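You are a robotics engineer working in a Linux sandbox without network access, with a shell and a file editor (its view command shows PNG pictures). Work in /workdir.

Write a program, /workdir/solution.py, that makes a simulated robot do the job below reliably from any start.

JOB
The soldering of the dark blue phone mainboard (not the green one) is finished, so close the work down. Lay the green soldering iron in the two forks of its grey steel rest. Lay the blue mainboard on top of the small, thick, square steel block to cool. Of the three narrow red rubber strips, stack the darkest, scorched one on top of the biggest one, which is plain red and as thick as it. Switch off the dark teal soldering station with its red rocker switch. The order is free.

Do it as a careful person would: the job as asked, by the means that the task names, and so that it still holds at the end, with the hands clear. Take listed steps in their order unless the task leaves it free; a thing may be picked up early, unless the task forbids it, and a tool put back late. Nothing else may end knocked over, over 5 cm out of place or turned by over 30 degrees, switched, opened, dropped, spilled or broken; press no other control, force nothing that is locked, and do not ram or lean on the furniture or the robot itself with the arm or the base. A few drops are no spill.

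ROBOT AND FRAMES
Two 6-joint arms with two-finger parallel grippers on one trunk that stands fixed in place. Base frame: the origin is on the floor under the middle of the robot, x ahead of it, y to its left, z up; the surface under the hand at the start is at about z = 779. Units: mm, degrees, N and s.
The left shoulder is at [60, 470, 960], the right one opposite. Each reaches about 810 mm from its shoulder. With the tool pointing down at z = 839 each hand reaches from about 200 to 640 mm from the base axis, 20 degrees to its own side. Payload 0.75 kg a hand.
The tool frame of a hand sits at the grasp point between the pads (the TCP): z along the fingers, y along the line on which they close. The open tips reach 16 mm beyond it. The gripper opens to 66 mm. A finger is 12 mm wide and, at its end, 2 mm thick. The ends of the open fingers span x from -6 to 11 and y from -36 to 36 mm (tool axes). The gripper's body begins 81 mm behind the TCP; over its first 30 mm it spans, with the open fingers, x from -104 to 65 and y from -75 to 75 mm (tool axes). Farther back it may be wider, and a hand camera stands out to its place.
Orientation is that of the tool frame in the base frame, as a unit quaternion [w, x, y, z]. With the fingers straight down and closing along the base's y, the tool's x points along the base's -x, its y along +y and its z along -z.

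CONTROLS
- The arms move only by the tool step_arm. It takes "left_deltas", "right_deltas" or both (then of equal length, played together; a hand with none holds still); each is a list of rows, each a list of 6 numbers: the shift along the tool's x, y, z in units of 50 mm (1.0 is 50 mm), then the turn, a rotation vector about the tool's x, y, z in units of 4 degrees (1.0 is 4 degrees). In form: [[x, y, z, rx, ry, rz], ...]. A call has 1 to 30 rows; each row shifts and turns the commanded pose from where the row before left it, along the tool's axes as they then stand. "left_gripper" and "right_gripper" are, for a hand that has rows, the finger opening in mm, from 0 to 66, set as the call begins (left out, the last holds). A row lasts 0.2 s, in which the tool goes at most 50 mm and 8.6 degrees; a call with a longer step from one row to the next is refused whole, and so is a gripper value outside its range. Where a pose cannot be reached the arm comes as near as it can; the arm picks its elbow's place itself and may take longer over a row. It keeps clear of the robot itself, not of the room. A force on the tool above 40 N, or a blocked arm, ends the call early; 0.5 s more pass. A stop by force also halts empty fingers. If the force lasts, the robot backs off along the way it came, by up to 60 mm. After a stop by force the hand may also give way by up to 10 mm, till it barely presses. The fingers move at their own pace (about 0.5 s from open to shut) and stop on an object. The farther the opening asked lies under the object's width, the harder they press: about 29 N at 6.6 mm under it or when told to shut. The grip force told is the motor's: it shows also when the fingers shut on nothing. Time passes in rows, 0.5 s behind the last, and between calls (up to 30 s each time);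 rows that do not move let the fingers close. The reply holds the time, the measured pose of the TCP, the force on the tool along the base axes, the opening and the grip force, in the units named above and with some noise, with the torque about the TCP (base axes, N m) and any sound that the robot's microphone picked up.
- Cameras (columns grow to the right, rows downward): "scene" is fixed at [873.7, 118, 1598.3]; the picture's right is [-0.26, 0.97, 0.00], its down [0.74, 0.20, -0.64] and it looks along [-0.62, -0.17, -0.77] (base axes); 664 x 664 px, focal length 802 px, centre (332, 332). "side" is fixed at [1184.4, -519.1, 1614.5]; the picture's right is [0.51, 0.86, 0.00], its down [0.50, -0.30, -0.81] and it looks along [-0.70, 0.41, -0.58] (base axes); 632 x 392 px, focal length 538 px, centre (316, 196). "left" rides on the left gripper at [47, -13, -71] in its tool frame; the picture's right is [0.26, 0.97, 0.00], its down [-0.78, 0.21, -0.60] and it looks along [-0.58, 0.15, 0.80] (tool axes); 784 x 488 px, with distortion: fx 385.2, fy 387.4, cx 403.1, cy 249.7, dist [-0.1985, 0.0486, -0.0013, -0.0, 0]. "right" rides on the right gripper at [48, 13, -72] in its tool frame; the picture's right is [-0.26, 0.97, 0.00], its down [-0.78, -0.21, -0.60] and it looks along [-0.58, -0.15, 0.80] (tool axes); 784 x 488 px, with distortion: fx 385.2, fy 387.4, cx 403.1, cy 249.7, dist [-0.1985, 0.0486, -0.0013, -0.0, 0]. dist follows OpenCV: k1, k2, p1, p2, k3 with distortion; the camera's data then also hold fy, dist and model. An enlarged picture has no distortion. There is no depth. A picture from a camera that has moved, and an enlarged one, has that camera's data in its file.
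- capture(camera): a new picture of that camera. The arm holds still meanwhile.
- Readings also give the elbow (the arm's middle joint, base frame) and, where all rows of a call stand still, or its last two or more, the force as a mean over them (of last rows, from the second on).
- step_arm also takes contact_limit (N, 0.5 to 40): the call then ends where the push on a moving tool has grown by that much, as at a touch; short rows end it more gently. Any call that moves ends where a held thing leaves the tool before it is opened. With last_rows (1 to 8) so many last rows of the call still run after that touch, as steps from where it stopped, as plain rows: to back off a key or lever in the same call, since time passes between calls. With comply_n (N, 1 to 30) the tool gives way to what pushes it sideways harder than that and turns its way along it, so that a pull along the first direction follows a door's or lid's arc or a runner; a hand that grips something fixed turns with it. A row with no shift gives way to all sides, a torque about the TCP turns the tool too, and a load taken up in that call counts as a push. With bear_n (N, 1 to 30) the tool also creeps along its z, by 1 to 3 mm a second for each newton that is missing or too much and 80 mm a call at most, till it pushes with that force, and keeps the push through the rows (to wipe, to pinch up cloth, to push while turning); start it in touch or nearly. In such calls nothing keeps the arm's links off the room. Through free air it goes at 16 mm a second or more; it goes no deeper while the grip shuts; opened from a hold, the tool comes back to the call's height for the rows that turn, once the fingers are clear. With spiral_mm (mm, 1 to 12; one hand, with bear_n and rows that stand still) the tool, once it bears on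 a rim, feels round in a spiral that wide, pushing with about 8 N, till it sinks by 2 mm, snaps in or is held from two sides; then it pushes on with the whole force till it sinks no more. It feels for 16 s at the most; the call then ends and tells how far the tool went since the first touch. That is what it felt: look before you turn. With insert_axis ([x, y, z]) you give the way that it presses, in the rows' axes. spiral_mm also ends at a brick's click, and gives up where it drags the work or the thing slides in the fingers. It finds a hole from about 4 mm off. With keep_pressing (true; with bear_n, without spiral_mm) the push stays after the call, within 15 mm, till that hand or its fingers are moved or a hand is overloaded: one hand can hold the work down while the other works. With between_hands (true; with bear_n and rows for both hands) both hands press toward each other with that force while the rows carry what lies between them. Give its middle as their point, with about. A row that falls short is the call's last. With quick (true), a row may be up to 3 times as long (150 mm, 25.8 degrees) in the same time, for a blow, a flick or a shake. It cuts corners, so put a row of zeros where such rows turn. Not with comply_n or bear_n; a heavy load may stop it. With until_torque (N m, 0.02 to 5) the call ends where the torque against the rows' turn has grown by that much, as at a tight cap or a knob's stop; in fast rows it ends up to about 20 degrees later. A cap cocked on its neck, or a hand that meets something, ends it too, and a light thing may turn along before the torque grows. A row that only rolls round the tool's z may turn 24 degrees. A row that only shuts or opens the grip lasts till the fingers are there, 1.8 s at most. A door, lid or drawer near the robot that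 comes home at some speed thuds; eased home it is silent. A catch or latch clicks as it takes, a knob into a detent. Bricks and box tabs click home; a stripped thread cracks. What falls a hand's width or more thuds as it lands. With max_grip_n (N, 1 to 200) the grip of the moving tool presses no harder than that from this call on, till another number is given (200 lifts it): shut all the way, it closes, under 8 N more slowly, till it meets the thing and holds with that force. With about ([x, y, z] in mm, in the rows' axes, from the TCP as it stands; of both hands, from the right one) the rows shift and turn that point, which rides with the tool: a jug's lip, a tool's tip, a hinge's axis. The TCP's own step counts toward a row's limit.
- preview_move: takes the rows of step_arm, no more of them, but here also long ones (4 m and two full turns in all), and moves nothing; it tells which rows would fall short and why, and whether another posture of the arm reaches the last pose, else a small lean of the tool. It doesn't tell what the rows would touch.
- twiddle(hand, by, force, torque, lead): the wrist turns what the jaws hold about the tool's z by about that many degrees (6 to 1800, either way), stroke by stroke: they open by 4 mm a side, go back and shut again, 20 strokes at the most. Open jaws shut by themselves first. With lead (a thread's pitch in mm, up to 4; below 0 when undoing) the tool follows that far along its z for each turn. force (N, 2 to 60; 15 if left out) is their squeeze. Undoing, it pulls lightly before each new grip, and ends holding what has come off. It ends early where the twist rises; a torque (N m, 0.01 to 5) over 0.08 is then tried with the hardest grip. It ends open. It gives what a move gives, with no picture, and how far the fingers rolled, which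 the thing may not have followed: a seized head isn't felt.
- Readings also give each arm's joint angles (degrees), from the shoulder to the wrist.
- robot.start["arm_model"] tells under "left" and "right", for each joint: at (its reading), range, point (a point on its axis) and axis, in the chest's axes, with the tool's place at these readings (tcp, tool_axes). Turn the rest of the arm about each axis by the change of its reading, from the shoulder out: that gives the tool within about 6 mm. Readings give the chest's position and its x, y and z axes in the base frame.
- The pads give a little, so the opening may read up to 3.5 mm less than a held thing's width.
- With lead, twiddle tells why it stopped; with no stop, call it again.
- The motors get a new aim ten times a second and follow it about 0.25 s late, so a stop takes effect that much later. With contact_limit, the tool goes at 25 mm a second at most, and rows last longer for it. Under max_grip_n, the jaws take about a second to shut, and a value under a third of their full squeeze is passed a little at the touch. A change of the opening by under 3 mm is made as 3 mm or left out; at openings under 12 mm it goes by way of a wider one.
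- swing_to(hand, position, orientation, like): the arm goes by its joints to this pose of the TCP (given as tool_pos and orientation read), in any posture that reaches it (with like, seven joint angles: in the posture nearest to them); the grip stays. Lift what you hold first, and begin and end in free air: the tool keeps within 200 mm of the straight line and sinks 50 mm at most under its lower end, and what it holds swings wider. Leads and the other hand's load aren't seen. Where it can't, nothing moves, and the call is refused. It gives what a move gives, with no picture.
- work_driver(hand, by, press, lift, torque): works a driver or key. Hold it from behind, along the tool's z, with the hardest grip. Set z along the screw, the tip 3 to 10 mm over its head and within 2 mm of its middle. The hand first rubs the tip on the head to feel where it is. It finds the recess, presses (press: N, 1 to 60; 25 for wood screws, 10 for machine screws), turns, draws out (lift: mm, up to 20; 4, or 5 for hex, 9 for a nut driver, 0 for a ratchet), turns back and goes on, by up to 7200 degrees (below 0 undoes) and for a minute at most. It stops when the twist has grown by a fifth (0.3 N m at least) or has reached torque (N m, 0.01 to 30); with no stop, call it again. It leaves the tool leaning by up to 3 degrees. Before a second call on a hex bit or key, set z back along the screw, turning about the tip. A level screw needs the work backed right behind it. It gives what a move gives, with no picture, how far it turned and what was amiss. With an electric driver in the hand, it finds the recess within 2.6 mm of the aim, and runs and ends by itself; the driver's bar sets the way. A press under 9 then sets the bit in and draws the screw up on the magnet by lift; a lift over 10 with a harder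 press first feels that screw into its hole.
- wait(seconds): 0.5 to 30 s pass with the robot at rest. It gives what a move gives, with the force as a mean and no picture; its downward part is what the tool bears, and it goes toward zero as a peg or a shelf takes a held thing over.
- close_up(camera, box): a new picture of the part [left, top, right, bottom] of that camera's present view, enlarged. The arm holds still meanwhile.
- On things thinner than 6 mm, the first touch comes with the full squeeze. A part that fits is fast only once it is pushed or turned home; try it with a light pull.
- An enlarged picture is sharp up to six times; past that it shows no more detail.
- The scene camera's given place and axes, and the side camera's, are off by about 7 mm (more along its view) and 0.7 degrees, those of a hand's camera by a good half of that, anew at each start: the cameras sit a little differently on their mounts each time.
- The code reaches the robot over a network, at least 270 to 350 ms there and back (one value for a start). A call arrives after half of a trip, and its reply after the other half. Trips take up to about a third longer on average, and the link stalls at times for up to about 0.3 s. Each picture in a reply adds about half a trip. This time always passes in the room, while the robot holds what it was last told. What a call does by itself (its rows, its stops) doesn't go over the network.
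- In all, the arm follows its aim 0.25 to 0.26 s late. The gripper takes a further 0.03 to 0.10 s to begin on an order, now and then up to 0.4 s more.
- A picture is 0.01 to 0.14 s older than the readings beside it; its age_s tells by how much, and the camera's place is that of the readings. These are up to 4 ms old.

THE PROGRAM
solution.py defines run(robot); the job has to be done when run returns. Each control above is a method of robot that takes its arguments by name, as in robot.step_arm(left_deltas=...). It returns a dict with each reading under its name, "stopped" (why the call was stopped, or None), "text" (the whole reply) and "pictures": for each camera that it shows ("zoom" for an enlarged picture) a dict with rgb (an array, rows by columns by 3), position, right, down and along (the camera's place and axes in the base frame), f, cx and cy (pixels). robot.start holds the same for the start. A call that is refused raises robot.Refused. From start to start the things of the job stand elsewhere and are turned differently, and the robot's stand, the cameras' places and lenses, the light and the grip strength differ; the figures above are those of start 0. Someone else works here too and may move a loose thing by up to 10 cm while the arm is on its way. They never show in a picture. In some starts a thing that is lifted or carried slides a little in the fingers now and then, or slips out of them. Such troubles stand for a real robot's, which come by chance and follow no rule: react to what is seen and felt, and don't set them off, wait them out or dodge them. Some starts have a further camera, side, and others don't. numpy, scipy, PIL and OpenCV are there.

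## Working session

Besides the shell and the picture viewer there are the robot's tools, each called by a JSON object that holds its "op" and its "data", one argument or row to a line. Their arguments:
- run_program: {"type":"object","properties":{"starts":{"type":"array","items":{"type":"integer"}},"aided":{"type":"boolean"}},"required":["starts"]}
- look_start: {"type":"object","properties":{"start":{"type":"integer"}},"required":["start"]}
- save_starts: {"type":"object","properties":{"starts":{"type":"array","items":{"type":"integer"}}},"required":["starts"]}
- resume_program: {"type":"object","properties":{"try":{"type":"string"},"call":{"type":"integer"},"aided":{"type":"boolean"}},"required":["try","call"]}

Start 0 reads:
time: 0.0
left_tool_pos: [307.7, 175.9, 1080.2]
left_orientation: [-0.003, 0.0, 1.0, 0.004]
left_ft_force: [-1.1, 0.1, -0.5]
left_ft_torque: [-0.02, -0.03, 0.0]
left_grip_width: 65.9
left_grip_force: 0.0
left_joint angles: [49.9, 5.5, 0.0, 79.4, 0.0, 95.8, 49.9]
left_elbow: [117.1, 403.0, 1252.9]
right_tool_pos: [282.1, -67.4, 1055.2]
right_orientation: [-0.002, 0.0, 1.0, -0.005]
right_ft_force: [-0.2, 0.0, 0.3]
right_ft_torque: [-0.01, -0.03, 0.0]
right_grip_width: 65.9
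right_grip_force: 0.1
right_joint angles: [61.1, 21.3, 0.0, 61.5, 0.0, 97.9, 61.1]
right_elbow: [138.8, -326.0, 1218.1]
chest position: [-0.1, 0.1, 959.9]
chest axes: [[1.0, -0.0002, 0.0], [0.0002, 1.0, 0.0], [0.0, 0.0, 1.0]]
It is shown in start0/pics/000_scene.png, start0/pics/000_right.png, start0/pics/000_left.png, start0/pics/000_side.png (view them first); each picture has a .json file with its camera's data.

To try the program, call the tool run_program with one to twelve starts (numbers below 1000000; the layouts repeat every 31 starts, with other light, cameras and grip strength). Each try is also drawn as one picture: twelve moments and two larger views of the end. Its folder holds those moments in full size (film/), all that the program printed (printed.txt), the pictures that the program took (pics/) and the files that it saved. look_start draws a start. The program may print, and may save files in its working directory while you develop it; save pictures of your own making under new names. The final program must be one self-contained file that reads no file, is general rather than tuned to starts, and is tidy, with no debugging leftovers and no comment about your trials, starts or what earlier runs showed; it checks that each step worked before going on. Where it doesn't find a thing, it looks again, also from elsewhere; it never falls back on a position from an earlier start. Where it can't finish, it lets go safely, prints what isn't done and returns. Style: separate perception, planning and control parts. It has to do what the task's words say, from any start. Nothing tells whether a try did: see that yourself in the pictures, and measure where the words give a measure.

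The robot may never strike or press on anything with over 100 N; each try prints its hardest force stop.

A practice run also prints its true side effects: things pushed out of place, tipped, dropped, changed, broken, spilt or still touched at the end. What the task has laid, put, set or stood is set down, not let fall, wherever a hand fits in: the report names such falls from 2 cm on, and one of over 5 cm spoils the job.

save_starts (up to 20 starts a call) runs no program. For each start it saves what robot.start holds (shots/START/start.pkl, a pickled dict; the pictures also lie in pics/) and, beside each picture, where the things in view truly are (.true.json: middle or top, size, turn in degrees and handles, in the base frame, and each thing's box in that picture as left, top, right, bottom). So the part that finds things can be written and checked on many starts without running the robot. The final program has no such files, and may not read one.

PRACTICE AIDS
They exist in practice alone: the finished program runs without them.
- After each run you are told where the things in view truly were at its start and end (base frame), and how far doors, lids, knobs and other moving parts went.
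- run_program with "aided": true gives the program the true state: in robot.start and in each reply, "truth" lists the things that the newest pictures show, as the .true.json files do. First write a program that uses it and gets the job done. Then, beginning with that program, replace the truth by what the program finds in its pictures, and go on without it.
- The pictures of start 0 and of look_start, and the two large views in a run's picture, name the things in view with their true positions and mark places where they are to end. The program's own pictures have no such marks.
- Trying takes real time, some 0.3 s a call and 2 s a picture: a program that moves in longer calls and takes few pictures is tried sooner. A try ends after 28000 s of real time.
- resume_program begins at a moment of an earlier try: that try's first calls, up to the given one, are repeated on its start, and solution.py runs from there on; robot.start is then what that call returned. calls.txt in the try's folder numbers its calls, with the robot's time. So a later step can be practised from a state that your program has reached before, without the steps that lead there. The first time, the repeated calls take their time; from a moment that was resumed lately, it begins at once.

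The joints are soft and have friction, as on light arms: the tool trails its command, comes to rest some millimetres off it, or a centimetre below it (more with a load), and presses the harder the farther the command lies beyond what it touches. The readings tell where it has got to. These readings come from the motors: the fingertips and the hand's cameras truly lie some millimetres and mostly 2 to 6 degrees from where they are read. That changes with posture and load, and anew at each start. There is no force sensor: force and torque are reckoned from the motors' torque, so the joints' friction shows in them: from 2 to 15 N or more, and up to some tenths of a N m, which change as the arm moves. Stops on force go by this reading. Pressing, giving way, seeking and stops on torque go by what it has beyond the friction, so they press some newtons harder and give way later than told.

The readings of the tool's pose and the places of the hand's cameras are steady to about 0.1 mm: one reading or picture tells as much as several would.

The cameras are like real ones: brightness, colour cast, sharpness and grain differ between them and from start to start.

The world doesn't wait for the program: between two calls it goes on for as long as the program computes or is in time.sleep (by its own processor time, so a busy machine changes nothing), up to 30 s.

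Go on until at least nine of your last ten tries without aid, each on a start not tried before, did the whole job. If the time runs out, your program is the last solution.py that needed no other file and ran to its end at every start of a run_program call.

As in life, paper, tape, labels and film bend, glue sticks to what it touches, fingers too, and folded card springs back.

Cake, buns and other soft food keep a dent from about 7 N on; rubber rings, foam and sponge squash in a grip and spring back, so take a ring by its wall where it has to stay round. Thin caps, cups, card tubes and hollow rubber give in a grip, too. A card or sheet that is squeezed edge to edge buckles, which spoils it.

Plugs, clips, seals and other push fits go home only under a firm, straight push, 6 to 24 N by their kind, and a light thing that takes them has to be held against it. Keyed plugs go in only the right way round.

```bash
cd /workdir; ls -laR . | head -50; cat start0/pics/*.json; nproc; free -g; python3 -V; pip list 2>/dev/null
```

```text
.:
total 16
drwxr-xr-x  4 agent agent 4096 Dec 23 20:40 .
drwxr-xr-x 22 root  root  4096 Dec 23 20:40 ..
drwxr-xr-x  2 agent agent 4096 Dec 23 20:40 pics
drwxr-xr-x  3 agent agent 4096 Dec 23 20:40 start0

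./pics:
total 8
drwxr-xr-x 2 agent agent 4096 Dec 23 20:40 .
drwxr-xr-x 4 agent agent 4096 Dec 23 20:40 ..

./start0:
total 12
drwxr-xr-x 3 agent agent 4096 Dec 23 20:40 .
drwxr-xr-x 4 agent agent 4096 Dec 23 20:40 ..
drwxr-xr-x 2 agent agent 4096 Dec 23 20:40 pics

./start0/pics:
total 2224
drwxr-xr-x 2 agent agent   4096 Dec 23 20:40 .
drwxr-xr-x 3 agent agent   4096 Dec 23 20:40 ..
-rw-r--r-- 1 agent agent    272 Jan  1  1970 000_left.json
-rw-r--r-- 1 agent agent 596123 Jan  1  1970 000_left.png
-rw-r--r-- 1 agent agent    275 Jan  1  1970 000_right.json
-rw-r--r-- 1 agent agent 573547 Jan  1  1970 000_right.png
-rw-r--r-- 1 agent agent    192 Jan  1  1970 000_scene.json
-rw-r--r-- 1 agent agent 693925 Jan  1  1970 000_scene.png
-rw-r--r-- 1 agent agent    197 Jan  1  1970 000_side.json
-rw-r--r-- 1 agent agent 377073 Jan  1  1970 000_side.png
{"position": [261.5, 162.5, 1150.8], "right": [-0.2561, 0.9665, 0.0103], "down": [0.7788, 0.2001, 0.5944], "along": [0.5724, 0.1603, -0.8041], "f": 385.2, "cx": 403.1, "cy": 249.7, "fy": 387.4, "dist": [-0.1985, 0.0486, -0.0013, -0.0, 0], "model": "radial", "age_s": 0.04}{"position": [234.7, -54.4, 1127.9], "right": [0.2564, 0.9665, -0.0117], "down": [0.7785, -0.1994, 0.5951], "along": [0.5729, -0.1618, -0.8035], "f": 385.2, "cx": 403.1, "cy": 249.7, "fy": 387.4, "dist": [-0.1985, 0.0486, -0.0013, -0.0, 0], "model": "radial", "age_s": 0.026}{"position": [873.7, 118.0, 1598.3], "right": [-0.2577, 0.9662, 0.0], "down": [0.7411, 0.1977, -0.6417], "along": [-0.62, -0.1654, -0.767], "f": 802.5, "cx": 332.0, "cy": 332.0, "age_s": 0.07}{"position": [1184.4, -519.1, 1614.5], "right": [0.5084, 0.8611, 0.0], "down": [0.5035, -0.2972, -0.8113], "along": [-0.6986, 0.4125, -0.5846], "f": 538.5, "cx": 316.0, "cy": 196.0, "age_s": 0.107}2
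               total        used        free      shared  buff/cache   available
Mem:               3           0           3           0           0           3
Swap:              0           0           0
Python 3.13.15
```

View /workdir/start0/pics/000_scene.png

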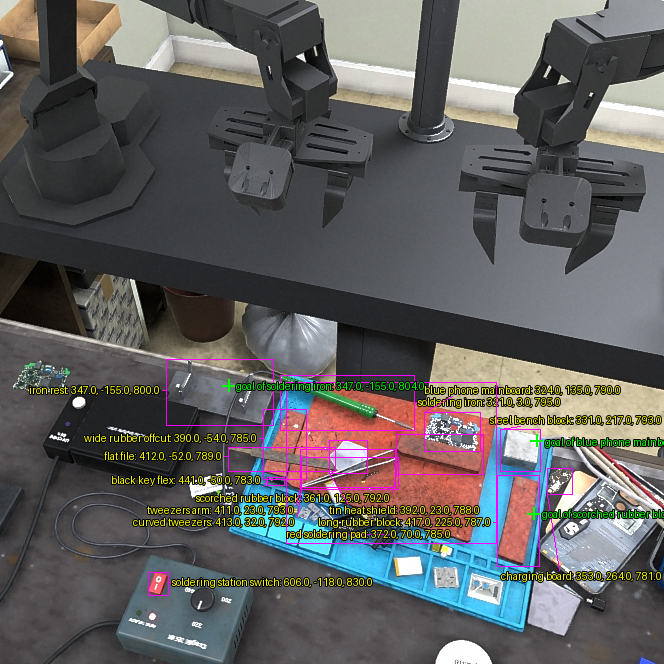

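View /workdir/start0/pics/000_right.png

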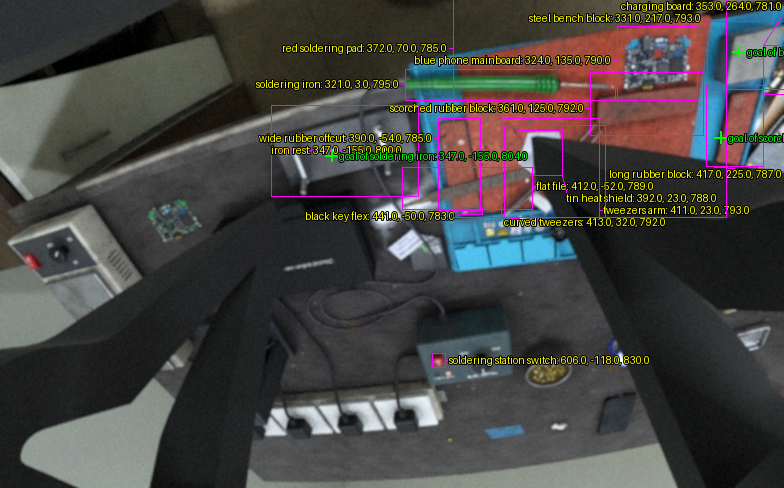

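View /workdir/start0/pics/000_left.png

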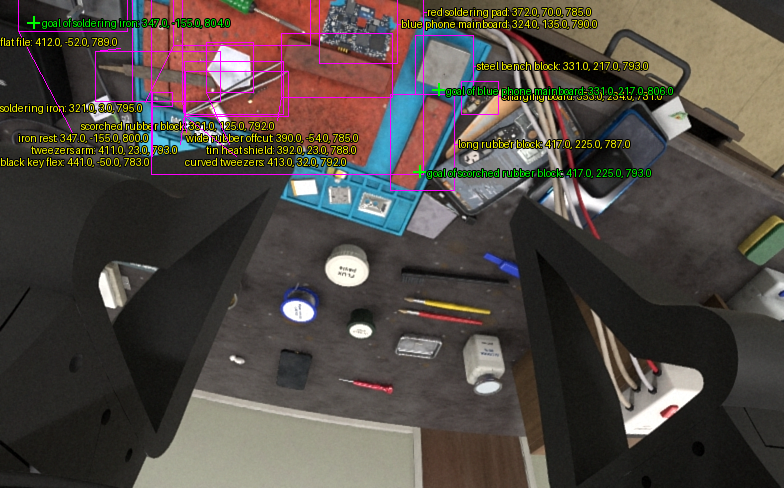

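View /workdir/start0/pics/000_side.png

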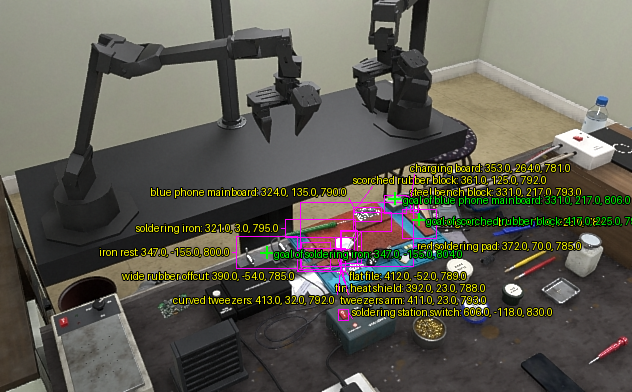

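{"op": "save_starts", "data": {
  "starts": [0,1,2,3,4,5,6,7,8,9,10,11,12,13,14,15,16,17,18,19]
}}

```text
shots/0: start.pkl, pics/000_scene.true.json, pics/000_right.true.json, pics/000_left.true.json, pics/000_side.true.json
shots/1: start.pkl, pics/000_scene.true.json, pics/000_right.true.json, pics/000_left.true.json, pics/000_side.true.json
shots/2: start.pkl, pics/000_scene.true.json, pics/000_right.true.json, pics/000_left.true.json, pics/000_side.true.json
shots/3: start.pkl, pics/000_scene.true.json, pics/000_right.true.json, pics/000_left.true.json, pics/000_side.true.json
shots/4: start.pkl, pics/000_scene.true.json, pics/000_right.true.json, pics/000_left.true.json, pics/000_side.true.json
shots/5: start.pkl, pics/000_scene.true.json, pics/000_right.true.json, pics/000_left.true.json, pics/000_side.true.json
shots/6: start.pkl, pics/000_scene.true.json, pics/000_right.true.json, pics/000_left.true.json, pics/000_side.true.json
shots/7: start.pkl, pics/000_scene.true.json, pics/000_right.true.json, pics/000_left.true.json, pics/000_side.true.json
shots/8: start.pkl, pics/000_scene.true.json, pics/000_right.true.json, pics/000_left.true.json, pics/000_side.true.json
shots/9: start.pkl, pics/000_scene.true.json, pics/000_right.true.json, pics/000_left.true.json, pics/000_side.true.json
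shots/10: start.pkl, pics/000_scene.true.json, pics/000_right.true.json, pics/000_left.true.json, pics/000_side.true.json
shots/11: start.pkl, pics/000_scene.true.json, pics/000_right.true.json, pics/000_left.true.json, pics/000_side.true.json
shots/12: start.pkl, pics/000_scene.true.json, pics/000_right.true.json, pics/000_left.true.json, pics/000_side.true.json
shots/13: start.pkl, pics/000_scene.true.json, pics/000_right.true.json, pics/000_left.true.json, pics/000_side.true.json
shots/14: start.pkl, pics/000_scene.true.json, pics/000_right.true.json, pics/000_left.true.json, pics/000_side.true.json
shots/15: start.pkl, pics/000_scene.true.json, pics/000_right.true.json, pics/000_left.true.json, pics/000_side.true.json
shots/16: start.pkl, pics/000_scene.true.json, pics/000_right.true.json, pics/000_left.true.json, pics/000_side.true.json
shots/17: start.pkl, pics/000_scene.true.json, pics/000_right.true.json, pics/000_left.true.json, pics/000_side.true.json
shots/18: start.pkl, pics/000_scene.true.json, pics/000_right.true.json, pics/000_left.true.json, pics/000_side.true.json
shots/19: start.pkl, pics/000_scene.true.json, pics/000_right.true.json, pics/000_left.true.json, pics/000_side.true.json
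```

```bash
cd /workdir; ls -R shots | head -40; python3 -c "
import numpy, scipy, cv2, PIL; print(numpy.__version__, scipy.__version__, cv2.__version__, PIL.__version__)"; python3 -c "import matplotlib; print(matplotlib.__version__)"; python3 -c "import sklearn"; python3 -c "import torch"; which gcc g++ cc
```

```text
shots:
0
1
10
11
12
13
14
15
16
17
18
19
2
3
4
5
6
7
8
9

shots/0:
pics
start.pkl

shots/0/pics:
000_left.json
000_left.png
000_left.true.json
000_right.json
000_right.png
000_right.true.json
000_scene.json
000_scene.png
000_scene.true.json
000_side.json
000_side.png
000_side.true.json

2.3.5 1.16.1 4.12.0 12.3.0Traceback (most recent call last):
  File "<string>", line 1, in <module>
    import matplotlib; print(matplotlib.__version__)
    ^^^^^^^^^^^^^^^^^
ModuleNotFoundError: No module named 'matplotlib'
Traceback (most recent call last):
  File "<string>", line 1, in <module>
    import sklearn
ModuleNotFoundError: No module named 'sklearn'
Traceback (most recent call last):
  File "<string>", line 1, in <module>
    import torch
ModuleNotFoundError: No module named 'torch'
which: no gcc in (/usr/local/sbin:/usr/local/bin:/usr/sbin:/usr/bin:/sbin:/bin)
which: no g++ in (/usr/local/sbin:/usr/local/bin:/usr/sbin:/usr/bin:/sbin:/bin)
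which: no cc in (/usr/local/sbin:/usr/local/bin:/usr/sbin:/usr/bin:/sbin:/bin)
```

```bash
cd /workdir; cat shots/0/pics/000_scene.true.json; echo; python3 -c "
import pickle
d=pickle.load(open('shots/0/start.pkl','rb'))
for k,v in d.items():
    if k=='pictures':
        for c,p in v.items(): print(c,{a:(b if a!='rgb' else b.shape) for a,b in p.items()})
    else: print(k,v)
"
```

```text
{"time_s": 0.0, "things": [{"name": "soldering iron", "centre": [321.0, 3.0, 795.0], "size": [179.0, 15.0, 15.0], "yaw": -101.0, "tilt": 6, "foot_top_z": [784.0, 805.0], "box": [280, 375, 414, 430]}, {"name": "iron rest", "top": [347.0, -155.0, 804.0], "size": [200.0, 24.0], "yaw": -90.0}, {"name": "blue phone mainboard", "centre": [324.0, 135.0, 790.0], "size": [63.0, 45.0, 4.0], "yaw": -90.0, "tilt": 0, "foot_top_z": [788.0, 792.0], "box": [424, 412, 480, 451]}, {"name": "steel bench block", "centre": [331.0, 217.0, 793.0], "size": [40.0, 40.0, 20.0], "yaw": -90.0, "tilt": 0, "foot_top_z": [783.0, 803.0], "box": [500, 429, 540, 471]}, {"name": "scorched rubber block", "centre": [361.0, 125.0, 792.0], "size": [100.0, 28.0, 8.0], "yaw": -90.0, "tilt": 0, "foot_top_z": [788.0, 796.0], "box": [396, 434, 483, 474]}, {"name": "long rubber block", "centre": [417.0, 225.0, 787.0], "size": [106.0, 35.0, 7.0], "yaw": 0.0, "tilt": 0, "foot_top_z": [783.0, 790.0], "box": [497, 475, 539, 566]}, {"name": "soldering station switch", "centre": [606.0, -118.0, 830.0], "handles": [[607.0, -118.0, 834.0]], "moves": "turns", "axis": [0.0, 1.0, 0.0], "pivot": [606.0, -118.0, 828.0], "now": 12.0, "shut_open": [-12.0, 12.0], "box": [148, 572, 168, 595]}, {"name": "iron rest", "centre": [347.0, -155.0, 800.0], "size": [50.0, 130.0, 40.0], "yaw": 0.0, "tilt": 0, "foot_top_z": [780.0, 820.0], "box": [166, 359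, 273, 425]}, {"name": "wide rubber offcut", "centre": [390.0, -54.0, 785.0], "size": [92.0, 28.0, 5.0], "yaw": 0.0, "tilt": 0, "foot_top_z": [783.0, 788.0], "box": [263, 409, 306, 479]}, {"name": "flat file", "centre": [412.0, -52.0, 789.0], "size": [128.0, 16.0, 2.0], "yaw": -83.0, "tilt": 0, "foot_top_z": [788.0, 790.0], "box": [228, 447, 335, 471]}, {"name": "tin heat shield", "centre": [392.0, 23.0, 788.0], "size": [45.0, 45.0, 1.0], "yaw": -90.0, "tilt": 0, "foot_top_z": [788.0, 789.0], "box": [329, 440, 367, 473]}, {"name": "tweezers arm", "centre": [411.0, 23.0, 793.0], "moves": "turns", "axis": [-0.15, -0.1, -0.98], "pivot": [446.0, -18.0, 792.0], "now": -0.0, "shut_open": [0.0, 5.0], "box": [300, 449, 395, 487]}, {"name": "curved tweezers", "centre": [413.0, 32.0, 792.0], "size": [120.0, 4.0, 8.0], "yaw": -55.0, "tilt": 10, "foot_top_z": [787.0, 797.0], "box": [301, 457, 398, 489]}, {"name": "black key flex", "centre": [441.0, -50.0, 783.0], "size": [20.0, 5.0, 1.0], "yaw": -94.0, "tilt": 0, "foot_top_z": [783.0, 784.0], "box": [267, 477, 284, 485]}, {"name": "red soldering pad", "centre": [372.0, 70.0, 785.0], "size": [224.0, 166.0, 5.0], "yaw": -92.0, "tilt": 0, "foot_top_z": [783.0, 788.0], "box": [286, 382, 496, 543]}, {"name": "charging board", "centre": [353.0, 264.0, 781.0], "size": [40.0, 19.0, 3.0], "yaw": -28.0, "tilt": 0, "foot_top_z": [780.0, 783.0], "box": [547, 468, 572, 494]}]}
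stopped None
text time: 0.0
left_tool_pos: [307.7, 175.9, 1080.2]
left_orientation: [-0.003, 0.0, 1.0, 0.004]
left_ft_force: [-1.1, 0.1, -0.5]
left_ft_torque: [-0.02, -0.03, 0.0]
left_grip_width: 65.9
left_grip_force: 0.0
left_joint angles: [49.9, 5.5, 0.0, 79.4, 0.0, 95.8, 49.9]
left_elbow: [117.1, 403.0, 1252.9]
right_tool_pos: [282.1, -67.4, 1055.2]
right_orientation: [-0.002, 0.0, 1.0, -0.005]
right_ft_force: [-0.2, 0.0, 0.3]
right_ft_torque: [-0.01, -0.03, 0.0]
right_grip_width: 65.9
right_grip_force: 0.1
right_joint angles: [61.1, 21.3, 0.0, 61.5, 0.0, 97.9, 61.1]
right_elbow: [138.8, -326.0, 1218.1]
chest position: [-0.1, 0.1, 959.9]
chest axes: [[1.0, -0.0002, 0.0], [0.0002, 1.0, 0.0], [0.0, 0.0, 1.0]]
time 0.0
left_tool_pos [307.7, 175.9, 1080.2]
left_orientation [-0.003, 0.0, 1.0, 0.004]
left_ft_force [-1.1, 0.1, -0.5]
left_ft_torque [-0.02, -0.03, 0.0]
left_grip_width 65.9
left_grip_force 0.0
left_joint angles [49.9, 5.5, 0.0, 79.4, 0.0, 95.8, 49.9]
left_elbow [117.1, 403.0, 1252.9]
right_tool_pos [282.1, -67.4, 1055.2]
right_orientation [-0.002, 0.0, 1.0, -0.005]
right_ft_force [-0.2, 0.0, 0.3]
right_ft_torque [-0.01, -0.03, 0.0]
right_grip_width 65.9
right_grip_force 0.1
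right_joint angles [61.1, 21.3, 0.0, 61.5, 0.0, 97.9, 61.1]
right_elbow [138.8, -326.0, 1218.1]
chest position [-0.1, 0.1, 959.9]
chest axes [[1.0, -0.0002, 0.0], [0.0002, 1.0, 0.0], [0.0, 0.0, 1.0]]
scene {'position': array([ 873.7,  118. , 1598.3]), 'right': array([-0.2577,  0.9662,  0.    ]), 'down': array([ 0.7411,  0.1977, -0.6417]), 'along': array([-0.62  , -0.1654, -0.767 ]), 'f': 802.5, 'cx': 332.0, 'cy': 332.0, 'age_s': 0.07, 'rgb': (664, 664, 3)}
right {'position': array([ 234.7,  -54.4, 1127.9]), 'right': array([ 0.2564,  0.9665, -0.0117]), 'down': array([ 0.7785, -0.1994,  0.5951]), 'along': array([ 0.5729, -0.1618, -0.8035]), 'f': 385.2, 'cx': 403.1, 'cy': 249.7, 'fy': 387.4, 'dist': array([-0.1985,  0.0486, -0.0013, -0.    ,  0.    ]), 'model': 'radial', 'age_s': 0.026, 'rgb': (488, 784, 3)}
left {'position': array([ 261.5,  162.5, 1150.8]), 'right': array([-0.2561,  0.9665,  0.0103]), 'down': array([0.7788, 0.2001, 0.5944]), 'along': array([ 0.5724,  0.1603, -0.8041]), 'f': 385.2, 'cx': 403.1, 'cy': 249.7, 'fy': 387.4, 'dist': array([-0.1985,  0.0486, -0.0013, -0.    ,  0.    ]), 'model': 'radial', 'age_s': 0.04, 'rgb': (488, 784, 3)}
side {'position': array([1184.4, -519.1, 1614.5]), 'right': array([0.5084, 0.8611, 0.    ]), 'down': array([ 0.5035, -0.2972, -0.8113]), 'along': array([-0.6986,  0.4125, -0.5846]), 'f': 538.5, 'cx': 316.0, 'cy': 196.0, 'age_s': 0.107, 'rgb': (392, 632, 3)}
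arm_model {'left': {'at': [49.92, 5.48, 0.0, 79.4, -0.05, 95.77, 49.9], 'range': [[-175.0, 175.0], [-104.0, 70.0], [0.0, 0.0], [2.0, 178.0], [-175.0, 175.0], [-105.0, 126.0], [-175.0, 175.0]], 'point': [[60.0, 470.0, -48.0], [60.0, 470.0, 0.0], [60.0, 470.0, 0.0], [116.6, 402.7, 292.9], [244.9, 250.3, 310.8], [309.0, 174.1, 319.7], [308.3, 175.0, 215.0]], 'axis': [[0.0, 0.0, -1.0], [0.7652, 0.6438, 0.0], [0.0, 0.0, 0.0], [0.7652, 0.6438, 0.0], [-0.6413, 0.7621, -0.0893], [0.7651, 0.6439, 0.0008], [0.0067, -0.0092, 0.9999]], 'slides': [False, False, False, False, False, False, False], 'tcp': [307.7, 175.9, 120.0], 'tool_axes': [[-1.0, -0.0006, 0.0059], [-0.0005, 1.0, 0.0092], [-0.0059, 0.0092, -0.9999]]}, 'right': {'at': [61.12, 21.34, 0.0, 61.53, 0.01, 97.86, 61.09], 'range': [[-175.0, 175.0], [-104.0, 70.0], [0.0, 0.0], [2.0, 178.0], [-175.0, 175.0], [-105.0, 126.0], [-175.0, 175.0]], 'point': [[60.0, -470.0, -48.1], [60.0, -470.0, 0.0], [60.0, -470.0, 0.0], [139.5, -325.8, 257.7], [235.4, -152.0, 282.6], [283.3, -65.2, 295.0], [282.6, -66.3, 190.2]], 'axis': [[0.0, 0.0, 1.0], [-0.8756, 0.4829, 0.0], [0.0, 0.0, 0.0], [-0.8756, 0.4829, 0.0], [0.4792, 0.8689, 0.124], [-0.8757, 0.4829, 0.0002], [-0.0063, -0.0111, -0.9999]], 'slides': [False, False, False, False, False, False, False], 'tcp': [282.1, -67.4, 95.2], 'tool_axes': [[-1.0, 0.0003, 0.0055], [0.0003, 0.9999, -0.0111], [-0.0055, -0.0111, -0.9999]]}}
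```

{"op": "save_starts", "data": {
  "starts": [20,21,22,23,24,25,26,27,28,29,30,31,32,33,34,35,36,37,38,39]
}}

```text
shots/20: start.pkl, pics/000_scene.true.json, pics/000_right.true.json, pics/000_left.true.json, pics/000_side.true.json
shots/21: start.pkl, pics/000_scene.true.json, pics/000_right.true.json, pics/000_left.true.json, pics/000_side.true.json
shots/22: start.pkl, pics/000_scene.true.json, pics/000_right.true.json, pics/000_left.true.json, pics/000_side.true.json
shots/23: start.pkl, pics/000_scene.true.json, pics/000_right.true.json, pics/000_left.true.json, pics/000_side.true.json
shots/24: start.pkl, pics/000_scene.true.json, pics/000_right.true.json, pics/000_left.true.json, pics/000_side.true.json
shots/25: start.pkl, pics/000_scene.true.json, pics/000_right.true.json, pics/000_left.true.json, pics/000_side.true.json
shots/26: start.pkl, pics/000_scene.true.json, pics/000_right.true.json, pics/000_left.true.json, pics/000_side.true.json
shots/27: start.pkl, pics/000_scene.true.json, pics/000_right.true.json, pics/000_left.true.json, pics/000_side.true.json
shots/28: start.pkl, pics/000_scene.true.json, pics/000_right.true.json, pics/000_left.true.json, pics/000_side.true.json
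shots/29: start.pkl, pics/000_scene.true.json, pics/000_right.true.json, pics/000_left.true.json, pics/000_side.true.json
shots/30: start.pkl, pics/000_scene.true.json, pics/000_right.true.json, pics/000_left.true.json, pics/000_side.true.json
shots/31: start.pkl, pics/000_scene.true.json, pics/000_right.true.json, pics/000_left.true.json, pics/000_side.true.json
shots/32: start.pkl, pics/000_scene.true.json, pics/000_right.true.json, pics/000_left.true.json, pics/000_side.true.json
shots/33: start.pkl, pics/000_scene.true.json, pics/000_right.true.json, pics/000_left.true.json, pics/000_side.true.json
shots/34: start.pkl, pics/000_scene.true.json, pics/000_right.true.json, pics/000_left.true.json, pics/000_side.true.json
shots/35: start.pkl, pics/000_scene.true.json, pics/000_right.true.json, pics/000_left.true.json, pics/000_side.true.json
shots/36: start.pkl, pics/000_scene.true.json, pics/000_right.true.json, pics/000_left.true.json, pics/000_side.true.json
shots/37: start.pkl, pics/000_scene.true.json, pics/000_right.true.json, pics/000_left.true.json, pics/000_side.true.json
shots/38: start.pkl, pics/000_scene.true.json, pics/000_right.true.json, pics/000_left.true.json, pics/000_side.true.json
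shots/39: start.pkl, pics/000_scene.true.json, pics/000_right.true.json, pics/000_left.true.json, pics/000_side.true.json
```

```bash
cd /workdir; cat > tab.py <<'EOF'
import json,pickle,sys,glob,os
def truth(s):
    T={}
    for c in ['scene','right','left','side']:
        p=f'shots/{s}/pics/000_{c}.true.json'
        if os.path.exists(p):
            for t in json.load(open(p))['things']:
                k=t['name']+(' goal' if 'top' in t else '')
                T.setdefault(k,t)
    return T
if __name__=='__main__':
  names=set()
  for s in range(40):
    T=truth(s); names|=set(T)
    d=pickle.load(open(f'shots/{s}/start.pkl','rb'))
    o=f'{s:2d} '
    for n in ['soldering iron','iron rest','blue phone mainboard','steel bench block','scorched rubber block','long rubber block','wide rubber offcut','soldering station switch']:
        t=T.get(n)
        if t is None: o+=' | --'; continue
        o+=' |%4d %4d %3d %4d'%(*t['centre'],t.get('yaw',0))
    print(o, list(d['pictures']).count('side'))
  print(names)
  for s in range(40):
    d=pickle.load(open(f'shots/{s}/start.pkl','rb'))
    p=d['pictures']
    print(s,d['left_tool_pos'],d['right_tool_pos'],d['chest position'],p['scene']['position'],p['scene']['f'],p['scene']['rgb'].shape,p['left']['f'],p['left']['rgb'].shape, truth(s)['soldering station switch']['axis'], truth(s)['soldering station switch']['now'])
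EOF
python3 tab.py
```

```text
 0  | 321    3 795 -101 | 347 -155 800    0 | 324  135 790  -90 | 331  217 793  -90 | 361  125 792  -90 | 417  225 787    0 | 390  -54 785    0 | 606 -118 830    0 1
 1  | 271  -47 795 -101 | 297 -205 800    0 | 274   85 790  -90 | 281  167 793  -90 | 311   75 792  -90 | 367  175 787    0 | 340 -104 785    0 | 556 -168 830    0 1
 2  | 271    3 795 -101 | 297 -155 800    0 | 274  135 790  -90 | 281  217 793  -90 | 311  125 792  -90 | 367  225 787    0 | 340  -54 785    0 | 556 -118 830    0 1
 3  | 321    3 795 -101 | 347 -155 800    0 | 324  135 790  -90 | 331  217 793  -90 | 361  125 792  -90 | 417  225 787    0 | 390  -54 785    0 | 606 -118 830    0 1
 4  | 271  -47 795 -101 | 297 -205 800    0 | 274   85 790  -90 | 281  167 793  -90 | 311   75 792  -90 | 367  175 787    0 | 340 -104 785    0 | 556 -168 830    0 1
 5  | 271    3 795 -101 | 297 -155 800    0 | 274  135 790  -90 | 281  217 793  -90 | 311  125 792  -90 | 367  225 787    0 | 340  -54 785    0 | 556 -118 830    0 1
 6  | 321    3 795 -101 | 347 -155 800    0 | 324  135 790  -90 | 331  217 793  -90 | 361  125 792  -90 | 417  225 787    0 | 390  -54 785    0 | 606 -118 830    0 1
 7  | 271  -47 795 -101 | -- | 274   85 790  -90 | 281  167 793  -90 | 311   75 792  -90 | 367  175 787    0 | -- | 556 -168 830    0 1
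 8  | 271    3 795 -101 | -- | 274  135 790  -90 | 281  217 793  -90 | 311  125 792  -90 | 367  225 787    0 | -- | 556 -118 830    0 1
 9  | 321    3 795 -101 | 347 -155 800    0 | 324  135 790  -90 | 331  217 793  -90 | 361  125 792  -90 | 417  225 787    0 | 390  -54 785    0 | 606 -118 830    0 1
10  | 271  -47 795 -101 | 297 -205 800    0 | 274   85 790  -90 | 281  167 793  -90 | 311   75 792  -90 | 367  175 787    0 | 340 -104 785    0 | 556 -168 830    0 1
11  | 271    3 795 -101 | 297 -155 800    0 | 274  135 790  -90 | 281  217 793  -90 | 311  125 792  -90 | 367  225 787    0 | 340  -54 785    0 | 556 -118 830    0 1
12  | 271  -47 795 -101 | -- | 274   85 790  -90 | 281  167 793  -90 | 311   75 792  -90 | 367  175 787    0 | -- | 556 -168 830    0 1
13  | 271    3 795 -101 | 297 -155 800    0 | 274  135 790  -90 | 281  217 793  -90 | 311  125 792  -90 | 367  225 787    0 | 340  -54 785    0 | 556 -118 830    0 1
14  | 271    3 795 -101 | 297 -155 800    0 | 274  135 790  -90 | 281  217 793  -90 | 311  125 792  -90 | 367  225 787    0 | 340  -54 785    0 | 556 -118 830    0 1
15  | 271    3 795 -101 | -- | 274  135 790  -90 | 281  217 793  -90 | 311  125 792  -90 | 367  225 787    0 | -- | 556 -118 830    0 1
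16  | 271    3 795 -101 | -- | 274  135 790  -90 | 281  217 793  -90 | 311  125 792  -90 | 367  225 787    0 | -- | 556 -118 830    0 1
17  | 271    3 795 -101 | 297 -155 800    0 | 274  135 790  -90 | 281  217 793  -90 | 311  125 792  -90 | 367  225 787    0 | 340  -54 785    0 | 556 -118 830    0 1
18  | 271    3 795 -101 | 297 -155 800    0 | 274  135 790  -90 | 281  217 793  -90 | 311  125 792  -90 | 367  225 787    0 | 340  -54 785    0 | 556 -118 830    0 1
19  | 271    3 795 -101 | 297 -155 800    0 | 274  135 790  -90 | 281  217 793  -90 | 311  125 792  -90 | 367  225 787    0 | 340  -54 785    0 | 556 -118 830    0 1
20  | 271    3 795 -101 | 297 -155 800    0 | 274  135 790  -90 | 281  217 793  -90 | 311  125 792  -90 | 367  225 787    0 | 340  -54 785    0 | 556 -118 830    0 1
21  | 271    3 795 -101 | 297 -155 800    0 | 274  135 790  -90 | 281  217 793  -90 | 311  125 792  -90 | 367  225 787    0 | 340  -54 785    0 | 556 -118 830    0 1
22  | 271    3 795 -101 | 297 -155 800    0 | 274  135 790  -90 | 281  217 793  -90 | 311  125 792  -90 | 367  225 787    0 | 340  -54 785    0 | 556 -118 830    0 1
23  | 271    3 795 -101 | -- | 274  135 790  -90 | 281  217 793  -90 | 311  125 792  -90 | 367  225 787    0 | -- | 556 -118 830    0 1
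24  | 271    3 795 -101 | 297 -155 800    0 | 274  135 790  -90 | 281  217 793  -90 | 311  125 792  -90 | 367  225 787    0 | 340  -54 785    0 | 556 -118 830    0 1
25  | 271    3 795 -101 | -- | 274  135 790  -90 | 281  217 793  -90 | 311  125 792  -90 | 367  225 787    0 | 340  -54 785    0 | 556 -118 830    0 1
26  | 271    3 795 -101 | 297 -155 800    0 | 274  135 790  -90 | 281  217 793  -90 | 311  125 792  -90 | 367  225 787    0 | 340  -54 785    0 | 556 -118 830    0 1
27  | 271    3 795 -101 | 297 -155 800    0 | 274  135 790  -90 | 281  217 793  -90 | 311  125 792  -90 | 367  225 787    0 | 340  -54 785    0 | 556 -118 830    0 1
28  | 271    3 795 -101 | 297 -155 800    0 | 274  135 790  -90 | 281  217 793  -90 | 311  125 792  -90 | 367  225 787    0 | 340  -54 785    0 | 556 -118 830    0 1
29  | 271    3 795 -101 | 297 -155 800    0 | 274  135 790  -90 | 281  217 793  -90 | 311  125 792  -90 | 367  225 787    0 | 340  -54 785    0 | 556 -118 830    0 1
30  | 271    3 795 -101 | 297 -155 800    0 | 274  135 790  -90 | 281  217 793  -90 | 311  125 792  -90 | 367  225 787    0 | 340  -54 785    0 | 556 -118 830    0 1
31  | 321    3 795 -101 | 347 -155 800    0 | 324  135 790  -90 | 331  217 793  -90 | 361  125 792  -90 | 417  225 787    0 | 390  -54 785    0 | 606 -118 830    0 1
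32  | 271  -47 795 -101 | 297 -205 800    0 | 274   85 790  -90 | 281  167 793  -90 | 311   75 792  -90 | 367  175 787    0 | 340 -104 785    0 | 556 -168 830    0 1
33  | 271    3 795 -101 | 297 -155 800    0 | 274  135 790  -90 | 281  217 793  -90 | 311  125 792  -90 | 367  225 787    0 | 340  -54 785    0 | 556 -118 830    0 1
34  | 321    3 795 -101 | 347 -155 800    0 | 324  135 790  -90 | 331  217 793  -90 | 361  125 792  -90 | 417  225 787    0 | 390  -54 785    0 | 606 -118 830    0 1
35  | 271  -47 795 -101 | 297 -205 800    0 | 274   85 790  -90 | 281  167 793  -90 | 311   75 792  -90 | 367  175 787    0 | 340 -104 785    0 | 556 -168 830    0 1
36  | 271    3 795 -101 | 297 -155 800    0 | 274  135 790  -90 | 281  217 793  -90 | 311  125 792  -90 | 367  225 787    0 | 340  -54 785    0 | 556 -118 830    0 1
37  | 321    3 795 -101 | -- | 324  135 790  -90 | 331  217 793  -90 | 361  125 792  -90 | 417  225 787    0 | -- | 606 -118 830    0 1
38  | 271  -47 795 -101 | 297 -205 800    0 | 274   85 790  -90 | 281  167 793  -90 | 311   75 792  -90 | 367  175 787    0 | 340 -104 785    0 | 556 -168 830    0 1
39  | 271    3 795 -101 | 297 -155 800    0 | 274  135 790  -90 | 281  217 793  -90 | 311  125 792  -90 | 367  225 787    0 | 340  -54 785    0 | 556 -118 830    0 1
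{'steel bench block', 'soldering station switch', 'beige supply lead', 'flat file', 'curing box button', 'spare part pack', 'loudspeaker module', 'taped sensor', 'scorched rubber block', 'curved tweezers', 'connector bracket', 'red supply lead', 'tin heat shield', 'charging board', 'wide rubber offcut', 'tan supply lead', 'iron rest', 'earpiece speaker', 'UV curing box', 'blue phone mainboard', 'tweezers arm', 'plastic pry stick', 'paper warranty label', 'white supply lead', 'long rubber block', 'small lithium cell', 'black key flex', 'earbud cell', 'silicone work mat', 'soldering iron', 'copper heat spreader', 'red soldering pad', 'white ear tip', 'curing box lid', 'iron rest goal', 'right mat lid', 'key flex strip'}
0 [307.7, 175.9, 1080.2] [282.1, -67.4, 1055.2] [-0.1, 0.1, 959.9] [ 873.7  118.  1598.3] 802.5 (664, 664, 3) 385.2 (488, 784, 3) [0.0, 1.0, 0.0] 12.0
1 [326.8, 136.3, 1056.9] [330.1, -127.7, 1056.5] [0.1, -0.1, 960.0] [-107.3  398.8 1524.8] 713.8 (664, 664, 3) 385.2 (488, 784, 3) [0.0, 1.0, 0.0] 12.0
2 [263.0, 123.1, 1105.3] [277.7, -83.8, 1055.5] [0.0, -0.1, 959.8] [ 899.6  288.8 1941. ] 912.2 (664, 664, 3) 385.2 (488, 784, 3) [0.0, 1.0, 0.0] 12.0
3 [347.4, 233.2, 1057.3] [279.0, -78.0, 1055.5] [-0.0, 0.1, 959.8] [ 724.7  398.7 1585.7] 642.6 (664, 664, 3) 385.2 (488, 784, 3) [0.0, 1.0, 0.0] 12.0
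4 [325.8, 139.7, 1055.5] [324.4, -141.9, 1056.4] [-0.1, 0.1, 960.1] [ 847.   233.2 1515.5] 657.0 (664, 664, 3) 385.2 (488, 784, 3) [0.0, 1.0, 0.0] 12.0
5 [304.6, 181.3, 1130.4] [283.2, -63.8, 1091.0] [-0.1, -0.0, 959.9] [ 858.6  367.6 1444.7] 659.1 (664, 664, 3) 385.2 (488, 784, 3) [0.0, 1.0, 0.0] 12.0
6 [305.1, 180.3, 1097.2] [270.1, -104.6, 1094.8] [0.1, -0.1, 960.1] [ 887.3 -323.  1509.6] 796.3 (664, 664, 3) 385.2 (488, 784, 3) [0.0, 1.0, 0.0] 12.0
7 [329.1, 131.7, 1055.5] [265.5, -117.6, 1080.5] [0.1, -0.1, 959.9] [ 557.7 -520.4 1604.8] 693.4 (664, 664, 3) 385.2 (488, 784, 3) [0.0, 1.0, 0.0] 12.0
8 [323.2, 146.1, 1056.6] [273.8, -96.9, 1094.3] [-0.1, 0.0, 960.1] [ 788.   506.7 1385.6] 618.9 (664, 664, 3) 385.2 (488, 784, 3) [0.0, 1.0, 0.0] 12.0
9 [296.7, 194.6, 1135.7] [327.3, -135.8, 1055.8] [-0.0, 0.0, 960.1] [ 926.3 -351.4 1445.3] 805.3 (664, 664, 3) 385.2 (488, 784, 3) [0.0, 1.0, 0.0] 12.0
10 [272.0, 101.6, 1102.6] [312.7, -167.0, 1080.4] [0.0, 0.2, 960.1] [ 767.   209.6 1599.1] 639.1 (664, 664, 3) 385.2 (488, 784, 3) [0.0, 1.0, 0.0] 12.0
11 [315.8, 161.4, 1104.8] [276.1, -87.5, 1056.2] [-0.1, 0.0, 960.1] [ 724.8  266.7 1626. ] 648.4 (664, 664, 3) 385.2 (488, 784, 3) [0.0, 1.0, 0.0] 12.0
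12 [275.5, 90.4, 1056.1] [260.5, -128.5, 1098.2] [-0.1, -0.2, 960.0] [ 852.3  -39.6 1585.4] 823.3 (664, 664, 3) 385.2 (488, 784, 3) [0.0, 1.0, 0.0] 12.0
13 [320.7, 150.3, 1056.7] [280.0, -75.7, 1055.1] [0.1, 0.1, 960.0] [ 868.9 -420.1 1394.1] 847.8 (664, 664, 3) 385.2 (488, 784, 3) [0.0, 1.0, 0.0] 12.0
14 [296.4, 193.8, 1115.2] [282.5, -67.3, 1088.7] [-0.1, -0.0, 959.7] [ 694.2 -257.6 1654.3] 741.5 (664, 664, 3) 385.2 (488, 784, 3) [0.0, 1.0, 0.0] 12.0
15 [322.2, 147.5, 1056.2] [282.8, -66.0, 1085.6] [-0.0, -0.1, 960.0] [ 825.1 -288.8 1541.1] 782.6 (664, 664, 3) 385.2 (488, 784, 3) [0.0, 1.0, 0.0] 12.0
16 [356.1, 219.7, 1056.1] [280.0, -73.8, 1096.5] [-0.1, 0.1, 959.9] [-184.8  374.4 1515.6] 710.6 (664, 664, 3) 385.2 (488, 784, 3) [0.0, 1.0, 0.0] 12.0
17 [362.9, 209.0, 1057.1] [274.6, -93.4, 1055.9] [0.0, 0.0, 960.3] [ 913.8  332.3 1398.5] 696.4 (664, 664, 3) 385.2 (488, 784, 3) [0.0, 1.0, 0.0] 12.0
18 [361.7, 210.2, 1056.6] [279.0, -80.9, 1055.8] [0.0, -0.2, 960.1] [-133.6  380.4 1554.9] 717.5 (664, 664, 3) 385.2 (488, 784, 3) [0.0, 1.0, 0.0] 12.0
19 [374.7, 247.9, 1056.9] [327.2, -133.4, 1056.4] [0.1, -0.0, 959.9] [ 755.1 -412.3 1524.5] 799.3 (664, 664, 3) 385.2 (488, 784, 3) [0.0, 1.0, 0.0] 12.0
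20 [262.0, 125.8, 1077.4] [280.3, -74.3, 1055.9] [0.0, -0.1, 959.8] [1008.1  584.3 1696.5] 912.2 (664, 664, 3) 385.2 (488, 784, 3) [0.0, 1.0, 0.0] 12.0
21 [299.1, 190.9, 1112.9] [331.5, -124.5, 1055.6] [-0.0, 0.0, 960.0] [ -83.6  341.2 1614. ] 682.6 (664, 664, 3) 385.2 (488, 784, 3) [0.0, 1.0, 0.0] 12.0
22 [297.9, 192.4, 1104.1] [277.1, -85.7, 1055.1] [-0.0, -0.1, 959.8] [ 851.4 -361.2 1468.4] 819.8 (664, 664, 3) 385.2 (488, 784, 3) [0.0, 1.0, 0.0] 12.0
23 [318.6, 155.8, 1056.5] [271.5, -101.9, 1106.7] [-0.0, -0.2, 959.9] [ 765.9  198.6 1623. ] 733.0 (664, 664, 3) 385.2 (488, 784, 3) [0.0, 1.0, 0.0] 12.0
24 [320.0, 152.2, 1056.0] [283.0, -63.1, 1055.2] [0.1, 0.1, 960.1] [ 696.2 -498.8 1498.9] 749.1 (664, 664, 3) 385.2 (488, 784, 3) [0.0, 1.0, 0.0] 12.0
25 [310.4, 170.8, 1082.9] [280.1, -76.5, 1094.6] [0.0, 0.0, 960.2] [ 983.7 -138.9 1406.6] 874.2 (664, 664, 3) 385.2 (488, 784, 3) [0.0, 1.0, 0.0] 12.0
26 [324.2, 143.7, 1056.7] [333.0, -120.5, 1055.5] [0.0, -0.1, 960.1] [ 936.5  545.3 1790.3] 912.2 (664, 664, 3) 385.2 (488, 784, 3) [0.0, 1.0, 0.0] 12.0
27 [357.1, 218.6, 1056.0] [274.1, -94.9, 1056.6] [-0.1, 0.0, 959.9] [1231.   160.1 1664.7] 912.2 (664, 664, 3) 385.2 (488, 784, 3) [0.0, 1.0, 0.0] 12.0
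28 [353.4, 223.9, 1056.6] [282.2, -66.4, 1055.9] [0.1, 0.1, 960.0] [ 712.2 -554.9 1422.7] 728.4 (664, 664, 3) 385.2 (488, 784, 3) [0.0, 1.0, 0.0] 12.0
29 [314.3, 165.6, 1085.2] [277.6, -82.8, 1056.2] [0.0, 0.2, 959.9] [ 931.8  102.9 1488. ] 821.7 (664, 664, 3) 385.2 (488, 784, 3) [0.0, 1.0, 0.0] 12.0
30 [315.5, 161.8, 1084.5] [279.9, -74.6, 1055.6] [-0.1, -0.1, 959.9] [ 853.6  375.3 1444.4] 656.2 (664, 664, 3) 385.2 (488, 784, 3) [0.0, 1.0, 0.0] 12.0
31 [311.3, 170.1, 1056.6] [280.7, -72.2, 1055.6] [0.1, -0.1, 960.0] [ 894.8  161.5 1568.3] 771.5 (664, 664, 3) 385.2 (488, 784, 3) [0.0, 1.0, 0.0] 12.0
32 [320.9, 149.2, 1056.8] [314.3, -163.4, 1057.3] [-0.1, 0.1, 960.1] [ 905.7 -171.1 1518.4] 805.3 (664, 664, 3) 385.2 (488, 784, 3) [0.0, 1.0, 0.0] 12.0
33 [324.7, 142.4, 1056.2] [281.1, -69.4, 1055.3] [-0.2, 0.1, 960.0] [ 815.2  213.1 1578.2] 722.6 (664, 664, 3) 385.2 (488, 784, 3) [0.0, 1.0, 0.0] 12.0
34 [323.2, 144.1, 1056.4] [280.3, -74.0, 1055.4] [0.2, 0.1, 960.1] [ 685.7  360.1 1632.4] 586.5 (664, 664, 3) 385.2 (488, 784, 3) [0.0, 1.0, 0.0] 12.0
35 [272.3, 100.7, 1077.4] [330.3, -128.3, 1056.5] [0.0, -0.0, 960.1] [ 792.2  367.1 1477.4] 596.7 (664, 664, 3) 385.2 (488, 784, 3) [0.0, 1.0, 0.0] 12.0
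36 [312.8, 166.0, 1056.6] [276.4, -88.7, 1056.1] [-0.0, -0.0, 960.1] [ 909.9 -121.1 1513.6] 813.8 (664, 664, 3) 385.2 (488, 784, 3) [0.0, 1.0, 0.0] 12.0
37 [321.6, 147.9, 1056.2] [271.1, -102.2, 1089.4] [-0.1, -0.0, 959.9] [ 873.3 -186.  1584.6] 768.6 (664, 664, 3) 385.2 (488, 784, 3) [0.0, 1.0, 0.0] 12.0
38 [278.3, 82.4, 1055.8] [313.2, -165.8, 1056.4] [0.2, 0.1, 959.9] [ 757.4   71.4 1649.3] 771.1 (664, 664, 3) 385.2 (488, 784, 3) [0.0, 1.0, 0.0] 12.0
39 [260.3, 129.4, 1110.1] [327.1, -135.6, 1056.5] [0.1, 0.1, 959.9] [1275.4 -146.7 1605. ] 912.2 (664, 664, 3) 385.2 (488, 784, 3) [0.0, 1.0, 0.0] 12.0
```

```bash
cd /workdir; mkdir -p v; python3 -c "
import pickle,numpy as np,cv2
ims=[pickle.load(open(f'shots/{s}/start.pkl','rb'))['pictures']['scene']['rgb'] for s in range(0,6)]
ims=[cv2.resize(i,(664,664)) for i in ims]
m=np.vstack([np.hstack(ims[:3]),np.hstack(ims[3:])])
cv2.imwrite('v/m.png',m[:,:,::-1])
i=pickle.load(open(f'shots/0/start.pkl','rb'))['pictures']['scene']['rgb']
cv2.imwrite('v/a.png',cv2.resize(i[330:,:620],None,fx=2.6,fy=2.6,interpolation=cv2.INTER_CUBIC)[:,:,::-1])
"
```

```text
(no output)
```

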